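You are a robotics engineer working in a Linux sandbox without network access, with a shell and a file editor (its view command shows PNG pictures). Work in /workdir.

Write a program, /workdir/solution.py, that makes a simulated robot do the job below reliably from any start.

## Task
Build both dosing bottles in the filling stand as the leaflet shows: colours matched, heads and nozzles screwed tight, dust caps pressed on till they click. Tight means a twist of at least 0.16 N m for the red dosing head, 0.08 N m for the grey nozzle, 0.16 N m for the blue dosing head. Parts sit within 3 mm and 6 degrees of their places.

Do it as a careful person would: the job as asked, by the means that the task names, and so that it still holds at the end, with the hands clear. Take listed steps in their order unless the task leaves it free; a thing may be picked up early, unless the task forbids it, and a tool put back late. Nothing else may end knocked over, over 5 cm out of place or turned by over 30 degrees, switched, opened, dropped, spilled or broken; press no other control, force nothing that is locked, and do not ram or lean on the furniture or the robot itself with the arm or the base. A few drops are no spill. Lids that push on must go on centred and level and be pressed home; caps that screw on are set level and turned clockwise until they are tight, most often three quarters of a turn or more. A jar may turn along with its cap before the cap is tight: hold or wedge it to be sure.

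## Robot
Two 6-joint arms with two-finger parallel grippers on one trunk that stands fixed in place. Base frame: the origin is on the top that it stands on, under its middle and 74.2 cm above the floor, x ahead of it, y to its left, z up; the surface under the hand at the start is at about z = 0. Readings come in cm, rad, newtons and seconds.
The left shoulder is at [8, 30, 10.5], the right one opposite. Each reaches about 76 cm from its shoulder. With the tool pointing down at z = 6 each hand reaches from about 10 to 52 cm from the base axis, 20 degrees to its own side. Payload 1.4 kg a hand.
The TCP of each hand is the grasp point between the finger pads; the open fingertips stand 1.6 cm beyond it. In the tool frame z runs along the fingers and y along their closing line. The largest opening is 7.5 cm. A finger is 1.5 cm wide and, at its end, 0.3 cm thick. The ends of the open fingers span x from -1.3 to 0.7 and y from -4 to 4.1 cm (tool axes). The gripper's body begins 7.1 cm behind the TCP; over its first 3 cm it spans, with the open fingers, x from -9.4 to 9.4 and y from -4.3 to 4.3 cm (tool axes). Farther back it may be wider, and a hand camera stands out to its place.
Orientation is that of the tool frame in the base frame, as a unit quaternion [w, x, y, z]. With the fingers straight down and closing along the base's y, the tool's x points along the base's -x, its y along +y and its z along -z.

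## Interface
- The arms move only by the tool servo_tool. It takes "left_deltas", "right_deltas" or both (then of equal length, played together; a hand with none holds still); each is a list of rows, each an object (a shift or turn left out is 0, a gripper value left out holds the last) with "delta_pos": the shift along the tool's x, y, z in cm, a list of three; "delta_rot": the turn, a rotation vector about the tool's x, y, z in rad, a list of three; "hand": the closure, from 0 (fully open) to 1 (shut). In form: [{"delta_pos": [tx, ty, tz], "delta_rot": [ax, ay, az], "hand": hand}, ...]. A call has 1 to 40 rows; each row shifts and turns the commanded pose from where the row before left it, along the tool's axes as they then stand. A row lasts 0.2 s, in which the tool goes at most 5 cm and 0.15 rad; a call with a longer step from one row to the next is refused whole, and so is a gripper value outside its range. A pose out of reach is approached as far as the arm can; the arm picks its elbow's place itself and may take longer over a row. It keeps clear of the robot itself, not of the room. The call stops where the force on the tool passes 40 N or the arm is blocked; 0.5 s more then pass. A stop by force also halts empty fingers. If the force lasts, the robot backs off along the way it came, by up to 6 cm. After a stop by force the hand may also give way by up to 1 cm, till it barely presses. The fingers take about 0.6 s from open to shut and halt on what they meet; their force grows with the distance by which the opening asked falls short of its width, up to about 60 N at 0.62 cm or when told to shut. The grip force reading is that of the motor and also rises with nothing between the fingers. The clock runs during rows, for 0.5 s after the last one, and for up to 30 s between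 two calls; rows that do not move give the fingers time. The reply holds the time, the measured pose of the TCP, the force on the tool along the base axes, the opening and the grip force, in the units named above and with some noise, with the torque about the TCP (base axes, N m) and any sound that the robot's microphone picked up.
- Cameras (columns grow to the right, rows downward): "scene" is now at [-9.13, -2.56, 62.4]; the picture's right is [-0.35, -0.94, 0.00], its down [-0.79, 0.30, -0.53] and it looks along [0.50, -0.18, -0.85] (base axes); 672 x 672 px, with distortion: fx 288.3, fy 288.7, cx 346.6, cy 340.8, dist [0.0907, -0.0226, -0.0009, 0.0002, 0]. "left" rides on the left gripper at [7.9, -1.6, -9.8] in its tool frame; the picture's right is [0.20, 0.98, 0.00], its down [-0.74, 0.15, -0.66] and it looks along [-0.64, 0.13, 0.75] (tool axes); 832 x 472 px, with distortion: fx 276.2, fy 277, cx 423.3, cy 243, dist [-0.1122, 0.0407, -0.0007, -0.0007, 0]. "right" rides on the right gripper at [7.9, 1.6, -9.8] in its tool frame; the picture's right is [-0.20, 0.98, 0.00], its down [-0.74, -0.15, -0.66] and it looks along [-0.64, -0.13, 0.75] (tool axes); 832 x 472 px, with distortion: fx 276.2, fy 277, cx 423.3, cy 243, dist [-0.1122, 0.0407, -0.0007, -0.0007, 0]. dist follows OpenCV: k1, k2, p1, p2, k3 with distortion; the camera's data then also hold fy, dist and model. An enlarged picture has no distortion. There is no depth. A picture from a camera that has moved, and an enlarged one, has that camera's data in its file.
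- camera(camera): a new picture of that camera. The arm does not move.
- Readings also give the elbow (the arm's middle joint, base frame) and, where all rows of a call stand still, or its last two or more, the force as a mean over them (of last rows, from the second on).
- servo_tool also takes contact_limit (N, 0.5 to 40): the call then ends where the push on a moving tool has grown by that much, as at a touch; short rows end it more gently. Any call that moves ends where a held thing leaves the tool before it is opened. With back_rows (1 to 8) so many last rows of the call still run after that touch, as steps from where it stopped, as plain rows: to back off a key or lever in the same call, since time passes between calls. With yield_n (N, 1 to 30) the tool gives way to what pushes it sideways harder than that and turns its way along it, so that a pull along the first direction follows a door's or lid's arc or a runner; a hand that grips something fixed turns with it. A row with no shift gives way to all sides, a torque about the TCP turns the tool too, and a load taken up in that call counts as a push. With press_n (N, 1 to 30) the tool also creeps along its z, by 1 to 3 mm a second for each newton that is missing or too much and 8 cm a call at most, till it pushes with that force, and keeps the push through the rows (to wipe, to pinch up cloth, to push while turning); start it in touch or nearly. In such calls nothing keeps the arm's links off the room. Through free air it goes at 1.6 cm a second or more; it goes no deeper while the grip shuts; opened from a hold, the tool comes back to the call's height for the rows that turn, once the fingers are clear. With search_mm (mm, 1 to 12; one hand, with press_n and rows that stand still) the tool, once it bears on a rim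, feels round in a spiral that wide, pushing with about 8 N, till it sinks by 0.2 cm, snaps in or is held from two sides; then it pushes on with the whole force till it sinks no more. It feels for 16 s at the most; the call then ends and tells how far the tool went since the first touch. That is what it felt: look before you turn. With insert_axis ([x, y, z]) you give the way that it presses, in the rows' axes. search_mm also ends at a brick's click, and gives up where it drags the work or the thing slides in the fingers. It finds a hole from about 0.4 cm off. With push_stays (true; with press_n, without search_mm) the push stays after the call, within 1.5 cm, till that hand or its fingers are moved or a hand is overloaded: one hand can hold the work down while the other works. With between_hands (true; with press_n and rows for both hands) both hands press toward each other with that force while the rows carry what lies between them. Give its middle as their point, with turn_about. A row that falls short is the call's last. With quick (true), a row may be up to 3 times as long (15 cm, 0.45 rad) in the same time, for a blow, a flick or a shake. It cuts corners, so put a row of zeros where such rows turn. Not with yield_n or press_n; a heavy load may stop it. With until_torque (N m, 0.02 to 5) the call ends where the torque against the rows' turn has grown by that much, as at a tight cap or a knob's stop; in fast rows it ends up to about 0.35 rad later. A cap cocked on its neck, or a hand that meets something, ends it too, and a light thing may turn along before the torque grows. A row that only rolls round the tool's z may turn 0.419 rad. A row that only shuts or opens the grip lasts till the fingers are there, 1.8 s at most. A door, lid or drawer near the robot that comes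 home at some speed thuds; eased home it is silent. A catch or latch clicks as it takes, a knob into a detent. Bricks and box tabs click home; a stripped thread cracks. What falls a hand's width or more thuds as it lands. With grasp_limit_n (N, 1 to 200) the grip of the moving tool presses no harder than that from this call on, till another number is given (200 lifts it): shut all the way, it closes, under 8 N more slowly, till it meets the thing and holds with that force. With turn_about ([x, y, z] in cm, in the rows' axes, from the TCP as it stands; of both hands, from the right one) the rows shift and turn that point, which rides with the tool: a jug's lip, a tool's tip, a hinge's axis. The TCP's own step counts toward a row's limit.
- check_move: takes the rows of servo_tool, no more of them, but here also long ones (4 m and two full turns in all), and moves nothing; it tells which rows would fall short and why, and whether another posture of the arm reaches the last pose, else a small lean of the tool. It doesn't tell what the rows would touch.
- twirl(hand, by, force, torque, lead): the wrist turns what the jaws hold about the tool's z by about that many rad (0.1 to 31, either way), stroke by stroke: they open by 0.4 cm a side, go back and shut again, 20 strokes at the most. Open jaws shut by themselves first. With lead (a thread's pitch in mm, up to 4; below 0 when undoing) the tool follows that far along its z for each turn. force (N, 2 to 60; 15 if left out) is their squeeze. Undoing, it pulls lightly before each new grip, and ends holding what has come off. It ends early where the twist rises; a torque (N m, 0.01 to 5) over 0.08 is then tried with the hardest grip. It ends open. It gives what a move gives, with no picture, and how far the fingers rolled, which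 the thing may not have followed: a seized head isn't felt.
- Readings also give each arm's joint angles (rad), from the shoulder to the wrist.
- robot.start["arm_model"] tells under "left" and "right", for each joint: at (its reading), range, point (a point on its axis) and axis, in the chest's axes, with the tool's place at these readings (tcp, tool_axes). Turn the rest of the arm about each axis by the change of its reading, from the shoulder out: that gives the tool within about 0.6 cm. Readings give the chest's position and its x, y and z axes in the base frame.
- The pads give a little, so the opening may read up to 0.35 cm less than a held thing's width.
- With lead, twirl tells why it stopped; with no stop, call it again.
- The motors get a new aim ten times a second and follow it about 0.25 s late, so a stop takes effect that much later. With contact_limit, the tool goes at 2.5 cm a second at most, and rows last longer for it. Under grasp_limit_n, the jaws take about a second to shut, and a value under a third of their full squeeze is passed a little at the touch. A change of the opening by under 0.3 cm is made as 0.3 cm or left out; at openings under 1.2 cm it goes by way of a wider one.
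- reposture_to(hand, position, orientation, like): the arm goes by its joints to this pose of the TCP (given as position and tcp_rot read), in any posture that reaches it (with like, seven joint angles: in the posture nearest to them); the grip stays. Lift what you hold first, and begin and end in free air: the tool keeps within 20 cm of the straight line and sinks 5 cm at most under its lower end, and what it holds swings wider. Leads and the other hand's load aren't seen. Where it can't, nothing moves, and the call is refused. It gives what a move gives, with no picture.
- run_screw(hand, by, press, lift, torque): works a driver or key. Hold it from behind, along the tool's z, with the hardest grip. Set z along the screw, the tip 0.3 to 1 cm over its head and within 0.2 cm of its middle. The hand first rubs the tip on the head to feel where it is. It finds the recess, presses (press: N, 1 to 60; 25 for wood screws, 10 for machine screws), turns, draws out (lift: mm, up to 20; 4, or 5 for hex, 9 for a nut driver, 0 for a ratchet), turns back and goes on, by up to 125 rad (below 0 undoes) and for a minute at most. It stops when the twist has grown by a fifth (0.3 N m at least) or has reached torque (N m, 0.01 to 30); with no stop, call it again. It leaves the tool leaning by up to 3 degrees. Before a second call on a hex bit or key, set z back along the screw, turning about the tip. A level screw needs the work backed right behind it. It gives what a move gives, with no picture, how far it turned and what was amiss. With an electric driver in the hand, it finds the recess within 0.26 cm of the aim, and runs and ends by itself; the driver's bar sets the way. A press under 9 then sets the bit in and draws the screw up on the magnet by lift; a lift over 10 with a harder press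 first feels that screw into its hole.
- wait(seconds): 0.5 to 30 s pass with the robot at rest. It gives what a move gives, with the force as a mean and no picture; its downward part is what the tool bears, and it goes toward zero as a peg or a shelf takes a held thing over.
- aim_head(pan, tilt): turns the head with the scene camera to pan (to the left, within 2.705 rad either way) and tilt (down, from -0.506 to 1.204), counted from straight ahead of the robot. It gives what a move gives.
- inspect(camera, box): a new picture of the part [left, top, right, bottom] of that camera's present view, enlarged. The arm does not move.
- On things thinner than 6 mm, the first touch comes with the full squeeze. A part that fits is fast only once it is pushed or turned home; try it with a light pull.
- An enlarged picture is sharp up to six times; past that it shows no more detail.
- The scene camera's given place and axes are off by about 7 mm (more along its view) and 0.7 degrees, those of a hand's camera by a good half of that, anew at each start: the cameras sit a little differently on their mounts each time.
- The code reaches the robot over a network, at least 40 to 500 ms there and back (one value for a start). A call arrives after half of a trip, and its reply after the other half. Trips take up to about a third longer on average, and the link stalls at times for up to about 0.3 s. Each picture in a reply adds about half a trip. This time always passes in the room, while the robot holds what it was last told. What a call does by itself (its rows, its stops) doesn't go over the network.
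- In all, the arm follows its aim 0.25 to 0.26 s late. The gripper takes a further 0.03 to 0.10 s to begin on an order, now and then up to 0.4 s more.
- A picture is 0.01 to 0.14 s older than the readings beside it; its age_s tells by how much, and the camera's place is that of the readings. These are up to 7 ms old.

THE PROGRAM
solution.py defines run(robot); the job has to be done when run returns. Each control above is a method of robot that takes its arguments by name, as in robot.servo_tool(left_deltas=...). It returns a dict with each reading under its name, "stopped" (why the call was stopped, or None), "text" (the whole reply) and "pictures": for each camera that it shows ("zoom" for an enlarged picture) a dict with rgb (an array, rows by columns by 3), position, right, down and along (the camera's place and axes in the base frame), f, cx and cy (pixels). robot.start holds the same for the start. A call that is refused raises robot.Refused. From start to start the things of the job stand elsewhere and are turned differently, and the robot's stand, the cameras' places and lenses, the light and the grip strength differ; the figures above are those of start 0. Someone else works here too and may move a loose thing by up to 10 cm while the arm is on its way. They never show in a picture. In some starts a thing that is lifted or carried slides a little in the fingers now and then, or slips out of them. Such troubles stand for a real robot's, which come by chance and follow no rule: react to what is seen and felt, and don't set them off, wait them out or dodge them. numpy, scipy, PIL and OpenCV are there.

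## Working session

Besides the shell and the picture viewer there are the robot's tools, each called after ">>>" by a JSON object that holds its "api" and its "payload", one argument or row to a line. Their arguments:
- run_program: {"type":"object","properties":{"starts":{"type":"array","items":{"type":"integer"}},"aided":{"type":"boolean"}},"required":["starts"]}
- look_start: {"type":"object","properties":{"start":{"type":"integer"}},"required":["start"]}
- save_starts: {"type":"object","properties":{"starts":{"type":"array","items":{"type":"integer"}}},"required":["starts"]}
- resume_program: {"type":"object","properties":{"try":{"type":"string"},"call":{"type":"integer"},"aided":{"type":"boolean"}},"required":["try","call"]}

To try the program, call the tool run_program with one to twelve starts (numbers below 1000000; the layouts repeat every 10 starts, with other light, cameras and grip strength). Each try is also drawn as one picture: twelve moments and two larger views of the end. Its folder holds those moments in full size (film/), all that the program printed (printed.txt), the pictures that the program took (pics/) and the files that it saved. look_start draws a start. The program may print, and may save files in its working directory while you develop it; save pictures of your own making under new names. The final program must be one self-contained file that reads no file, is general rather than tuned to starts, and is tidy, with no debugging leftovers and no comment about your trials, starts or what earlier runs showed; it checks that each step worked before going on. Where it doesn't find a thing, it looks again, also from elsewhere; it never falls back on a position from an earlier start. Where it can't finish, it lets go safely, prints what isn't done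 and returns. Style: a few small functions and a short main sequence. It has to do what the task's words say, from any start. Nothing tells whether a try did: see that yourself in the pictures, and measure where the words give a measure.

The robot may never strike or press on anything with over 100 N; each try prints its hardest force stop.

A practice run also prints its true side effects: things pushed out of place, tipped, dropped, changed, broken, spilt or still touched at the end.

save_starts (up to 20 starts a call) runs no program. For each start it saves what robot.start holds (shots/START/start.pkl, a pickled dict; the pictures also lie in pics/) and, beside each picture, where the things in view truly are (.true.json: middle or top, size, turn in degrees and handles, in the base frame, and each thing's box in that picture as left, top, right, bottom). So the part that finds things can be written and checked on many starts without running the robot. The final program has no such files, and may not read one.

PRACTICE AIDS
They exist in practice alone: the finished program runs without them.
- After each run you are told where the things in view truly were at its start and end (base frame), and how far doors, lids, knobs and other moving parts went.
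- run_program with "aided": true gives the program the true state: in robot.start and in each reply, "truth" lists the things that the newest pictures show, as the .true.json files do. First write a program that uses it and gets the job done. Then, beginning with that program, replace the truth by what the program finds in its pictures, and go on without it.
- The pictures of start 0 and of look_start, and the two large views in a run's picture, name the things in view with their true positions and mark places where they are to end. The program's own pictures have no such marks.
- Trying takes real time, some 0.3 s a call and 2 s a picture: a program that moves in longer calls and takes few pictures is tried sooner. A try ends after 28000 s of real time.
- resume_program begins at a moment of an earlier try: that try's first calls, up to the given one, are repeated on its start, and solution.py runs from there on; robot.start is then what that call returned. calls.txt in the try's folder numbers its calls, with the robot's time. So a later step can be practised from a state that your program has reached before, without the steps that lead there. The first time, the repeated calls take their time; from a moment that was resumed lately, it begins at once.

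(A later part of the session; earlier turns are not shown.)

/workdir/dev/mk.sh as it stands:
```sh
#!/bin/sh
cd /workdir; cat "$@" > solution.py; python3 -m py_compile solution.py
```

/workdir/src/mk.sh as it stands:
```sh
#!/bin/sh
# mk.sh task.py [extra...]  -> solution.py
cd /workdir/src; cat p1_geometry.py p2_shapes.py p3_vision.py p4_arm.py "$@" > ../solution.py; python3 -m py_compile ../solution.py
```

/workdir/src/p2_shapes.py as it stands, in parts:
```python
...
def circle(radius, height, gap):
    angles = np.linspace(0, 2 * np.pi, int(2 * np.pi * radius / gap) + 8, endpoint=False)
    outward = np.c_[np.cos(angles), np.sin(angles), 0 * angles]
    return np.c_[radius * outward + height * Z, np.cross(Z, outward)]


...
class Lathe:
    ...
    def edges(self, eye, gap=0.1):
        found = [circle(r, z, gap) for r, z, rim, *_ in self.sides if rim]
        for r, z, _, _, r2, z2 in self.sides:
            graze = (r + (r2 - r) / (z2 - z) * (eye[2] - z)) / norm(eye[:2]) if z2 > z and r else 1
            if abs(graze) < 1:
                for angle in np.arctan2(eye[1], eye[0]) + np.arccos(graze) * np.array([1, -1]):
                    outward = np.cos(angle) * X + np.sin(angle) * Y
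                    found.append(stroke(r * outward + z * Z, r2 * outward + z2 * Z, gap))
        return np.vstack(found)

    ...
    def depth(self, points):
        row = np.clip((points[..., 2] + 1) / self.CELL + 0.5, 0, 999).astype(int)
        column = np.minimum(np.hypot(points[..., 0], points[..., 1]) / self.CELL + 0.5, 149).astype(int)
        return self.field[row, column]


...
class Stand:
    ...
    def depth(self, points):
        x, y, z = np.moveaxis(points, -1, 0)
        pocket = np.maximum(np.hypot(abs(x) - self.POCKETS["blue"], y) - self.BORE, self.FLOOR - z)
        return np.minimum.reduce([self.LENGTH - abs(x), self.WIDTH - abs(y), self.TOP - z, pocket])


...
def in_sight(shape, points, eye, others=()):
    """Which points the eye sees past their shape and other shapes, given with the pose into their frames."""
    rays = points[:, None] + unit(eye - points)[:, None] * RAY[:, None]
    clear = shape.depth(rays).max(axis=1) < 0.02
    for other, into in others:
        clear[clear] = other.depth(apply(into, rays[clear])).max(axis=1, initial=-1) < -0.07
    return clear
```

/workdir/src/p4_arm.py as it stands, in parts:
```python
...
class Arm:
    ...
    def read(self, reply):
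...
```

>>> {"api": "run_program", "payload": {
  "starts": [23,25],
  "aided": true
}}

```text
start 23: the program crashed; ended at 224 s after 117 calls; force stops 0; side effects: dh bottle0 is still touched; picture: runs/033_start23/film.png
truly, at the start (base frame, cm): filling stand middle [21.6, -38.4, 1.4], turned -122.0 degrees; iron oxide bottle middle [21.0, -2.6, 5.0], turned -84.0 degrees; pin guide middle [15.6, -15.2, 1.5], turned -84.0 degrees; dosing pin middle [21.8, -8.6, 3.0], turned -84.0 degrees; hanger collar middle [14.5, -3.3, 0.8], turned -84.0 degrees; cobalt oxide bottle middle [19.0, -75.0, 5.0], turned -103.0 degrees; pin guide middle [15.2, -61.8, 1.5], turned -103.0 degrees; dosing pin middle [20.5, -69.2, 3.0], turned -103.0 degrees; hanger collar middle [12.6, -73.5, 0.8], turned -103.0 degrees; red dosing head middle [22.8, -20.6, 3.1], turned 96.0 degrees; grey nozzle middle [16.2, -21.2, 1.7], turned 96.0 degrees; red dust cap middle [15.0, -9.3, 2.5], turned 96.0 degrees; blue dosing head middle [23.0, -57.4, 3.1], turned 77.0 degrees; grey nozzle middle [16.5, -55.9, 1.7], turned 77.0 degrees; blue dust cap middle [13.9, -67.7, 2.5], turned 77.0 degrees; dosing bottle leaflet middle [44.6, -28.7, 13.3], turned -90.0 degrees
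truly, at the end (base frame, cm): filling stand middle [21.6, -38.4, 1.4], turned -122.0 degrees; iron oxide bottle middle [24.7, -33.8, 8.6], turned -155.0 degrees; pin guide middle [15.6, -15.2, 1.5], turned -84.0 degrees; dosing pin middle [21.8, -8.6, 3.0], turned -84.0 degrees; hanger collar middle [14.5, -3.3, 0.8], turned -84.0 degrees; cobalt oxide bottle middle [19.0, -75.0, 5.0], turned -103.0 degrees; pin guide middle [15.2, -61.8, 1.5], turned -103.0 degrees; dosing pin middle [20.5, -69.2, 3.0], turned -103.0 degrees; hanger collar middle [12.6, -73.5, 0.8], turned -103.0 degrees; red dosing head middle [22.8, -20.6, 3.1], turned 96.0 degrees; grey nozzle middle [16.2, -21.2, 1.7], turned 96.0 degrees; red dust cap middle [15.0, -9.3, 2.5], turned 96.0 degrees; blue dosing head middle [23.0, -57.4, 3.1], turned 77.0 degrees; grey nozzle middle [16.5, -55.9, 1.7], turned 77.0 degrees; blue dust cap middle [13.9, -67.7, 2.5], turned 77.0 degrees; dosing bottle leaflet middle [44.6, -28.7, 13.3], turned -90.0 degrees
Traceback (most recent call last):
  File "solution.py", line 1236, in run
    try: _run(SPY)
         ~~~~^^^^^
  File "solution.py", line 1136, in run
    mount(bench, workers[colour], colour, kind)
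    ~~~~~^^^^^^^^^^^^^^^^^^^^^^^^^^^^^^^^^^^^^^
  File "solution.py", line 1224, in mount
    _mount(bench, arm, colour, kind); say('>> photos')
    ~~~~~~^^^^^^^^^^^^^^^^^^^^^^^^^^
  File "solution.py", line 1196, in g
    try: r = f(*a, **k)
             ~^^^^^^^^^
  File "solution.py", line 1122, in mount
    insert(bench, arm, colour, kind)
    ~~~~~~^^^^^^^^^^^^^^^^^^^^^^^^^^
  File "solution.py", line 1196, in g
    try: r = f(*a, **k)
             ~^^^^^^^^^
  File "solution.py", line 1036, in insert
    axis = look_at_stack(bench, arm, colour, kind)
  File "solution.py", line 1196, in g
    try: r = f(*a, **k)
             ~^^^^^^^^^
  File "solution.py", line 1010, in look_at_stack
    fits.append(arm.fit([held, stack, *bench.around(colour)], wide, zoom))
                ~~~~~~~^^^^^^^^^^^^^^^^^^^^^^^^^^^^^^^^^^^^^^^^^^^^^^^^^^
  File "solution.py", line 745, in fit
    return Fit(self, things + [Thing(Fingers(self.opening), np.eye(4), held=True)], *pictures)
  File "solution.py", line 1171, in finit
    _finit(s, arm, things, *pics); rec.update(state=s.state, matches=s.matches, accepted=False); s.rec = rec; LOG.append(rec)
    ~~~~~~^^^^^^^^^^^^^^^^^^^^^^^
  File "solution.py", line 399, in __init__
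    self.trace()
    ~~~~~~~~~~^^
  File "solution.py", line 426, in trace
    edges = thing.shape.edges(inv(pose)[:3, 3])
  File "solution.py", line 182, in edges
    return np.vstack(found)
           ~~~~~~~~~^^^^^^^
ValueError: need at least one array to concatenate

start 25: the program crashed; ended at 240 s after 115 calls; force stops 0; side effects: dh bottle0 is still touched; picture: runs/033_start25/film.png
truly, at the start (base frame, cm): filling stand middle [23.9, -30.3, 1.4], turned -94.0 degrees; iron oxide bottle middle [17.3, 8.0, 5.0], turned -87.0 degrees; pin guide middle [11.3, -4.3, 1.5], turned -87.0 degrees; dosing pin middle [17.8, 2.0, 3.0], turned -87.0 degrees; hanger collar middle [10.7, 7.7, 0.8], turned -87.0 degrees; cobalt oxide bottle middle [21.8, -65.8, 5.0], turned -97.0 degrees; pin guide middle [16.6, -53.2, 1.5], turned -97.0 degrees; dosing pin middle [22.7, -59.9, 3.0], turned -97.0 degrees; hanger collar middle [15.3, -65.1, 0.8], turned -97.0 degrees; red dosing head middle [18.2, -10.0, 3.1], turned 93.0 degrees; grey nozzle middle [11.6, -10.3, 1.7], turned 93.0 degrees; red dust cap middle [11.0, 1.7, 2.5], turned 93.0 degrees; blue dosing head middle [23.9, -48.0, 3.1], turned 83.0 degrees; grey nozzle middle [17.3, -47.2, 1.7], turned 83.0 degrees; blue dust cap middle [16.0, -59.1, 2.5], turned 83.0 degrees; towel middle [32.5, 28.2, 1.7], its own corners [[28.6, 20.9, 0.1], [24.9, 30.5, 0.1], [29.6, 42.8, 0.1], [45.9, 25.1, 0.1]], 34% lying open
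truly, at the end (base frame, cm): filling stand middle [23.9, -30.3, 1.4], turned -94.0 degrees; iron oxide bottle middle [24.2, -24.9, 8.4], turned -146.0 degrees; pin guide middle [11.3, -4.3, 1.5], turned -87.0 degrees; dosing pin middle [17.8, 2.0, 3.0], turned -87.0 degrees; hanger collar middle [10.7, 7.7, 0.8], turned -87.0 degrees; pin guide middle [16.6, -53.2, 1.5], turned -97.0 degrees; dosing pin middle [22.7, -59.9, 3.0], turned -97.0 degrees; red dosing head middle [18.2, -10.0, 3.1], turned 93.0 degrees; grey nozzle middle [11.6, -10.3, 1.7], turned 93.0 degrees; red dust cap middle [11.0, 1.7, 2.5], turned 93.0 degrees; blue dosing head middle [23.9, -48.0, 3.1], turned 83.0 degrees; grey nozzle middle [17.3, -47.2, 1.7], turned 83.0 degrees; dosing bottle leaflet middle [46.8, -36.5, 13.3], turned -90.0 degrees; grey head tray middle [14.5, -1.1, 1.0], turned -87.0 degrees; towel middle [32.5, 28.2, 1.7], its own corners [[28.6, 20.9, 0.1], [24.9, 30.5, 0.1], [29.6, 42.8, 0.1], [45.9, 25.1, 0.1]], 34% lying open; beige head tray middle [19.7, -56.5, 1.0], turned -97.0 degrees
Traceback (most recent call last):
  File "solution.py", line 1236, in run
    try: _run(SPY)
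         ~~~~^^^^^
  File "solution.py", line 1136, in run
    mount(bench, workers[colour], colour, kind)
    ~~~~~^^^^^^^^^^^^^^^^^^^^^^^^^^^^^^^^^^^^^^
  File "solution.py", line 1224, in mount
    _mount(bench, arm, colour, kind); say('>> photos')
    ~~~~~~^^^^^^^^^^^^^^^^^^^^^^^^^^
  File "solution.py", line 1196, in g
    try: r = f(*a, **k)
             ~^^^^^^^^^
  File "solution.py", line 1122, in mount
    insert(bench, arm, colour, kind)
    ~~~~~~^^^^^^^^^^^^^^^^^^^^^^^^^^
  File "solution.py", line 1196, in g
    try: r = f(*a, **k)
             ~^^^^^^^^^
  File "solution.py", line 1036, in insert
    axis = look_at_stack(bench, arm, colour, kind)
  File "solution.py", line 1196, in g
    try: r = f(*a, **k)
             ~^^^^^^^^^
  File "solution.py", line 1010, in look_at_stack
    fits.append(arm.fit([held, stack, *bench.around(colour)], wide, zoom))
                ~~~~~~~^^^^^^^^^^^^^^^^^^^^^^^^^^^^^^^^^^^^^^^^^^^^^^^^^^
  File "solution.py", line 745, in fit
    return Fit(self, things + [Thing(Fingers(self.opening), np.eye(4), held=True)], *pictures)
  File "solution.py", line 1171, in finit
    _finit(s, arm, things, *pics); rec.update(state=s.state, matches=s.matches, accepted=False); s.rec = rec; LOG.append(rec)
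    ~~~~~~^^^^^^^^^^^^^^^^^^^^^^^
  File "solution.py", line 399, in __init__
    self.trace()
    ~~~~~~~~~~^^
  File "solution.py", line 426, in trace
    edges = thing.shape.edges(inv(pose)[:3, 3])
  File "solution.py", line 182, in edges
    return np.vstack(found)
           ~~~~~~~~~^^^^^^^
ValueError: need at least one array to concatenate
```

```bash
cd /workdir && python3 - <<'E'
s=open('src/p2_shapes.py').read()
s=s.replace("found = [circle(r, z, gap) for r, z, rim, *_ in self.sides if rim]","found = [np.zeros((0, 6))] + [circle(r, z, gap) for r, z, rim, *_ in self.sides if rim]")
s=s.replace("clear = shape.depth(rays).max(axis=1) < 0.02","clear = shape.depth(rays).max(axis=1, initial=-1) < 0.02")
open('src/p2_shapes.py','w').write(s)
E
sh src/mk.sh p5_bench.py p6_job.py debug.py; tail -22 runs/033_start23/log.txt | cut -c1-260
```

```text
  94  190.0    glide  miss [ 0.05 -0.05  0.17] tcp [  9.75 -49.66  18.09] F [ 1.4 -0.6  1.6] Mz -0.02 open 7.50
  94  190.0 >> mount red bottle
  94  190.0 >> pick red bottle
  95  190.0    choose_grip [0.18 0.  ]
  97  199.6    glide  miss [-0.27 -0.06 -0.12] tcp [18.38 -1.84 12.81] F [-1.  -1.4 -1.5] Mz -0.03 open 6.21
   !! call 99 2.80 times; it has an f, cx and cy of its own 
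  99  199.6 fit bottle 0.59 [-0.21 -0.39  0.01] [-0.2 -0.1] | fingers 0.81 cam [ 0.071 -0.177  0.342  0.011 -0.005 -0.006]
  99  199.6    sight True [18.34 -1.96  0.41] tcp [18.36 -1.86 12.33] F [-1.  -1.4 -1.5] Mz -0.03 open 6.21 | bottle d[ 0.07 -0.18] z0.4 t0 y-84.0
 100  201.3    glide  miss [ 0.11 -0.09  0.05] tcp [18.45 -2.05 11.38] F [1.3 1.2 0.4] Mz 0.05 open 6.21
 101  204.3    glide  miss [ 0.02 -0.1   0.2 ] tcp [18.36 -2.06  5.71] F [0.  0.6 1.2] Mz -0.02 open 6.21
   !! call 103 1.92 times; it has an f, cx and cy of its own 
 103  204.3 fit bottle 0.69 [ 0.05 -0.03  0.  ] [ 0.  -0.2] | fingers 0.62 cam [-0.003 -0.029  0.043  0.002 -0.    -0.   ]
 103  204.3    sight True [18.29 -1.99  0.41] tcp [18.35 -2.07  5.66] F [0.  0.6 1.2] Mz -0.02 open 6.21 | bottle d[ 0.12 -0.15] z0.4 t0 y-84.0
 104  206.2    glide  miss [0.03 0.02 0.26] tcp [18.32 -1.97  5.28] F [0.3 0.5 0.7] Mz -0.04 open 6.21
 110  211.9    settle miss [ 0.07 -0.03  0.12]
 111  213.9    grip tcp [18.39 -2.03  5.13] F [ 0.5  1.8 -0.5] Mz -0.01 open 3.86
 112  215.9    glide  miss [-0.05 -0.19 -0.46] tcp [18.34 -2.22  6.66] F [-0.9  0.1 -1.6] Mz -0.01 open 3.86 foot 1.95
 112  215.9 >> insert red bottle
 114  222.8    glide  miss [-0.06  0.06 -0.13] tcp [ 23.48 -32.96   9.18] F [ 0.9  1.2 -0.5] Mz 0.00 open 3.86 foot 4.47
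 115  224.0    glide  miss [0.02 0.01 0.05] tcp [ 23.56 -33.     8.87] F [ 1.1  1.1 -0.3] Mz -0.02 open 3.86 foot 4.15
   !! call 117 1.67 times; it has an f, cx and cy of its own 
 117  224.0 cpu 26
```

>>> {"api": "run_program", "payload": {
  "starts": [23],
  "aided": true
}}

```text
start 23: the program crashed; ended at 911 s after 631 calls; force stops 0; side effects: dh head1 is still touched; dh head1 does not stay where it was left; picture: runs/034_start23/film.png
truly, at the start (base frame, cm): filling stand middle [21.6, -38.4, 1.4], turned -122.0 degrees; iron oxide bottle middle [21.0, -2.6, 5.0], turned -84.0 degrees; pin guide middle [15.6, -15.2, 1.5], turned -84.0 degrees; dosing pin middle [21.8, -8.6, 3.0], turned -84.0 degrees; hanger collar middle [14.5, -3.3, 0.8], turned -84.0 degrees; cobalt oxide bottle middle [19.0, -75.0, 5.0], turned -103.0 degrees; pin guide middle [15.2, -61.8, 1.5], turned -103.0 degrees; dosing pin middle [20.5, -69.2, 3.0], turned -103.0 degrees; hanger collar middle [12.6, -73.5, 0.8], turned -103.0 degrees; red dosing head middle [22.8, -20.6, 3.1], turned 96.0 degrees; grey nozzle middle [16.2, -21.2, 1.7], turned 96.0 degrees; red dust cap middle [15.0, -9.3, 2.5], turned 96.0 degrees; blue dosing head middle [23.0, -57.4, 3.1], turned 77.0 degrees; grey nozzle middle [16.5, -55.9, 1.7], turned 77.0 degrees; blue dust cap middle [13.9, -67.7, 2.5], turned 77.0 degrees; dosing bottle leaflet middle [44.6, -28.7, 13.3], turned -90.0 degrees
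truly, at the end (base frame, cm): filling stand middle [21.6, -38.4, 1.4], turned -122.0 degrees; iron oxide bottle middle [24.7, -33.6, 5.4], turned 42.0 degrees; hanger collar middle [14.4, -3.3, 0.8], turned -84.0 degrees; cobalt oxide bottle middle [18.7, -43.2, 5.4], turned -73.0 degrees; pin guide middle [18.7, -43.1, 10.1], turned -73.0 degrees; hanger collar middle [12.6, -73.5, 0.8], turned -103.0 degrees; red dosing head middle [24.7, -33.6, 11.5], turned -105.0 degrees; grey nozzle middle [16.2, -21.2, 1.7], turned 96.0 degrees; red dust cap middle [15.0, -9.3, 2.5], turned 96.0 degrees; blue dosing head middle [18.5, -43.0, 12.7], turned 96.0 degrees; grey nozzle middle [16.5, -56.0, 1.7], turned 77.0 degrees; blue dust cap middle [13.9, -67.7, 2.5], turned 77.0 degrees; beige head tray middle [17.9, -65.5, 1.0], turned -103.0 degrees; dosing bottle leaflet middle [44.6, -28.7, 13.3], turned -90.0 degrees; grey head tray middle [18.7, -11.9, 1.0], turned -84.0 degrees; towel middle [32.5, 18.2, 1.7], its own corners [[28.6, 10.9, 0.1], [24.9, 20.5, 0.1], [29.6, 32.8, 0.1], [45.9, 15.1, 0.1]], 34% lying open
Traceback (most recent call last):
  File "solution.py", line 1236, in run
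    try: _run(SPY)
         ~~~~^^^^^
  File "solution.py", line 1136, in run
    mount(bench, workers[colour], colour, kind)
    ~~~~~^^^^^^^^^^^^^^^^^^^^^^^^^^^^^^^^^^^^^^
  File "solution.py", line 1224, in mount
    _mount(bench, arm, colour, kind); say('>> photos')
    ~~~~~~^^^^^^^^^^^^^^^^^^^^^^^^^^
  File "solution.py", line 1196, in g
    try: r = f(*a, **k)
             ~^^^^^^^^^
  File "solution.py", line 1122, in mount
    insert(bench, arm, colour, kind)
    ~~~~~~^^^^^^^^^^^^^^^^^^^^^^^^^^
  File "solution.py", line 1196, in g
    try: r = f(*a, **k)
             ~^^^^^^^^^
  File "solution.py", line 1048, in insert
    raise Trouble(f"the {kind} does not go into its place")
<run_path>.Trouble: the head does not go into its place
```

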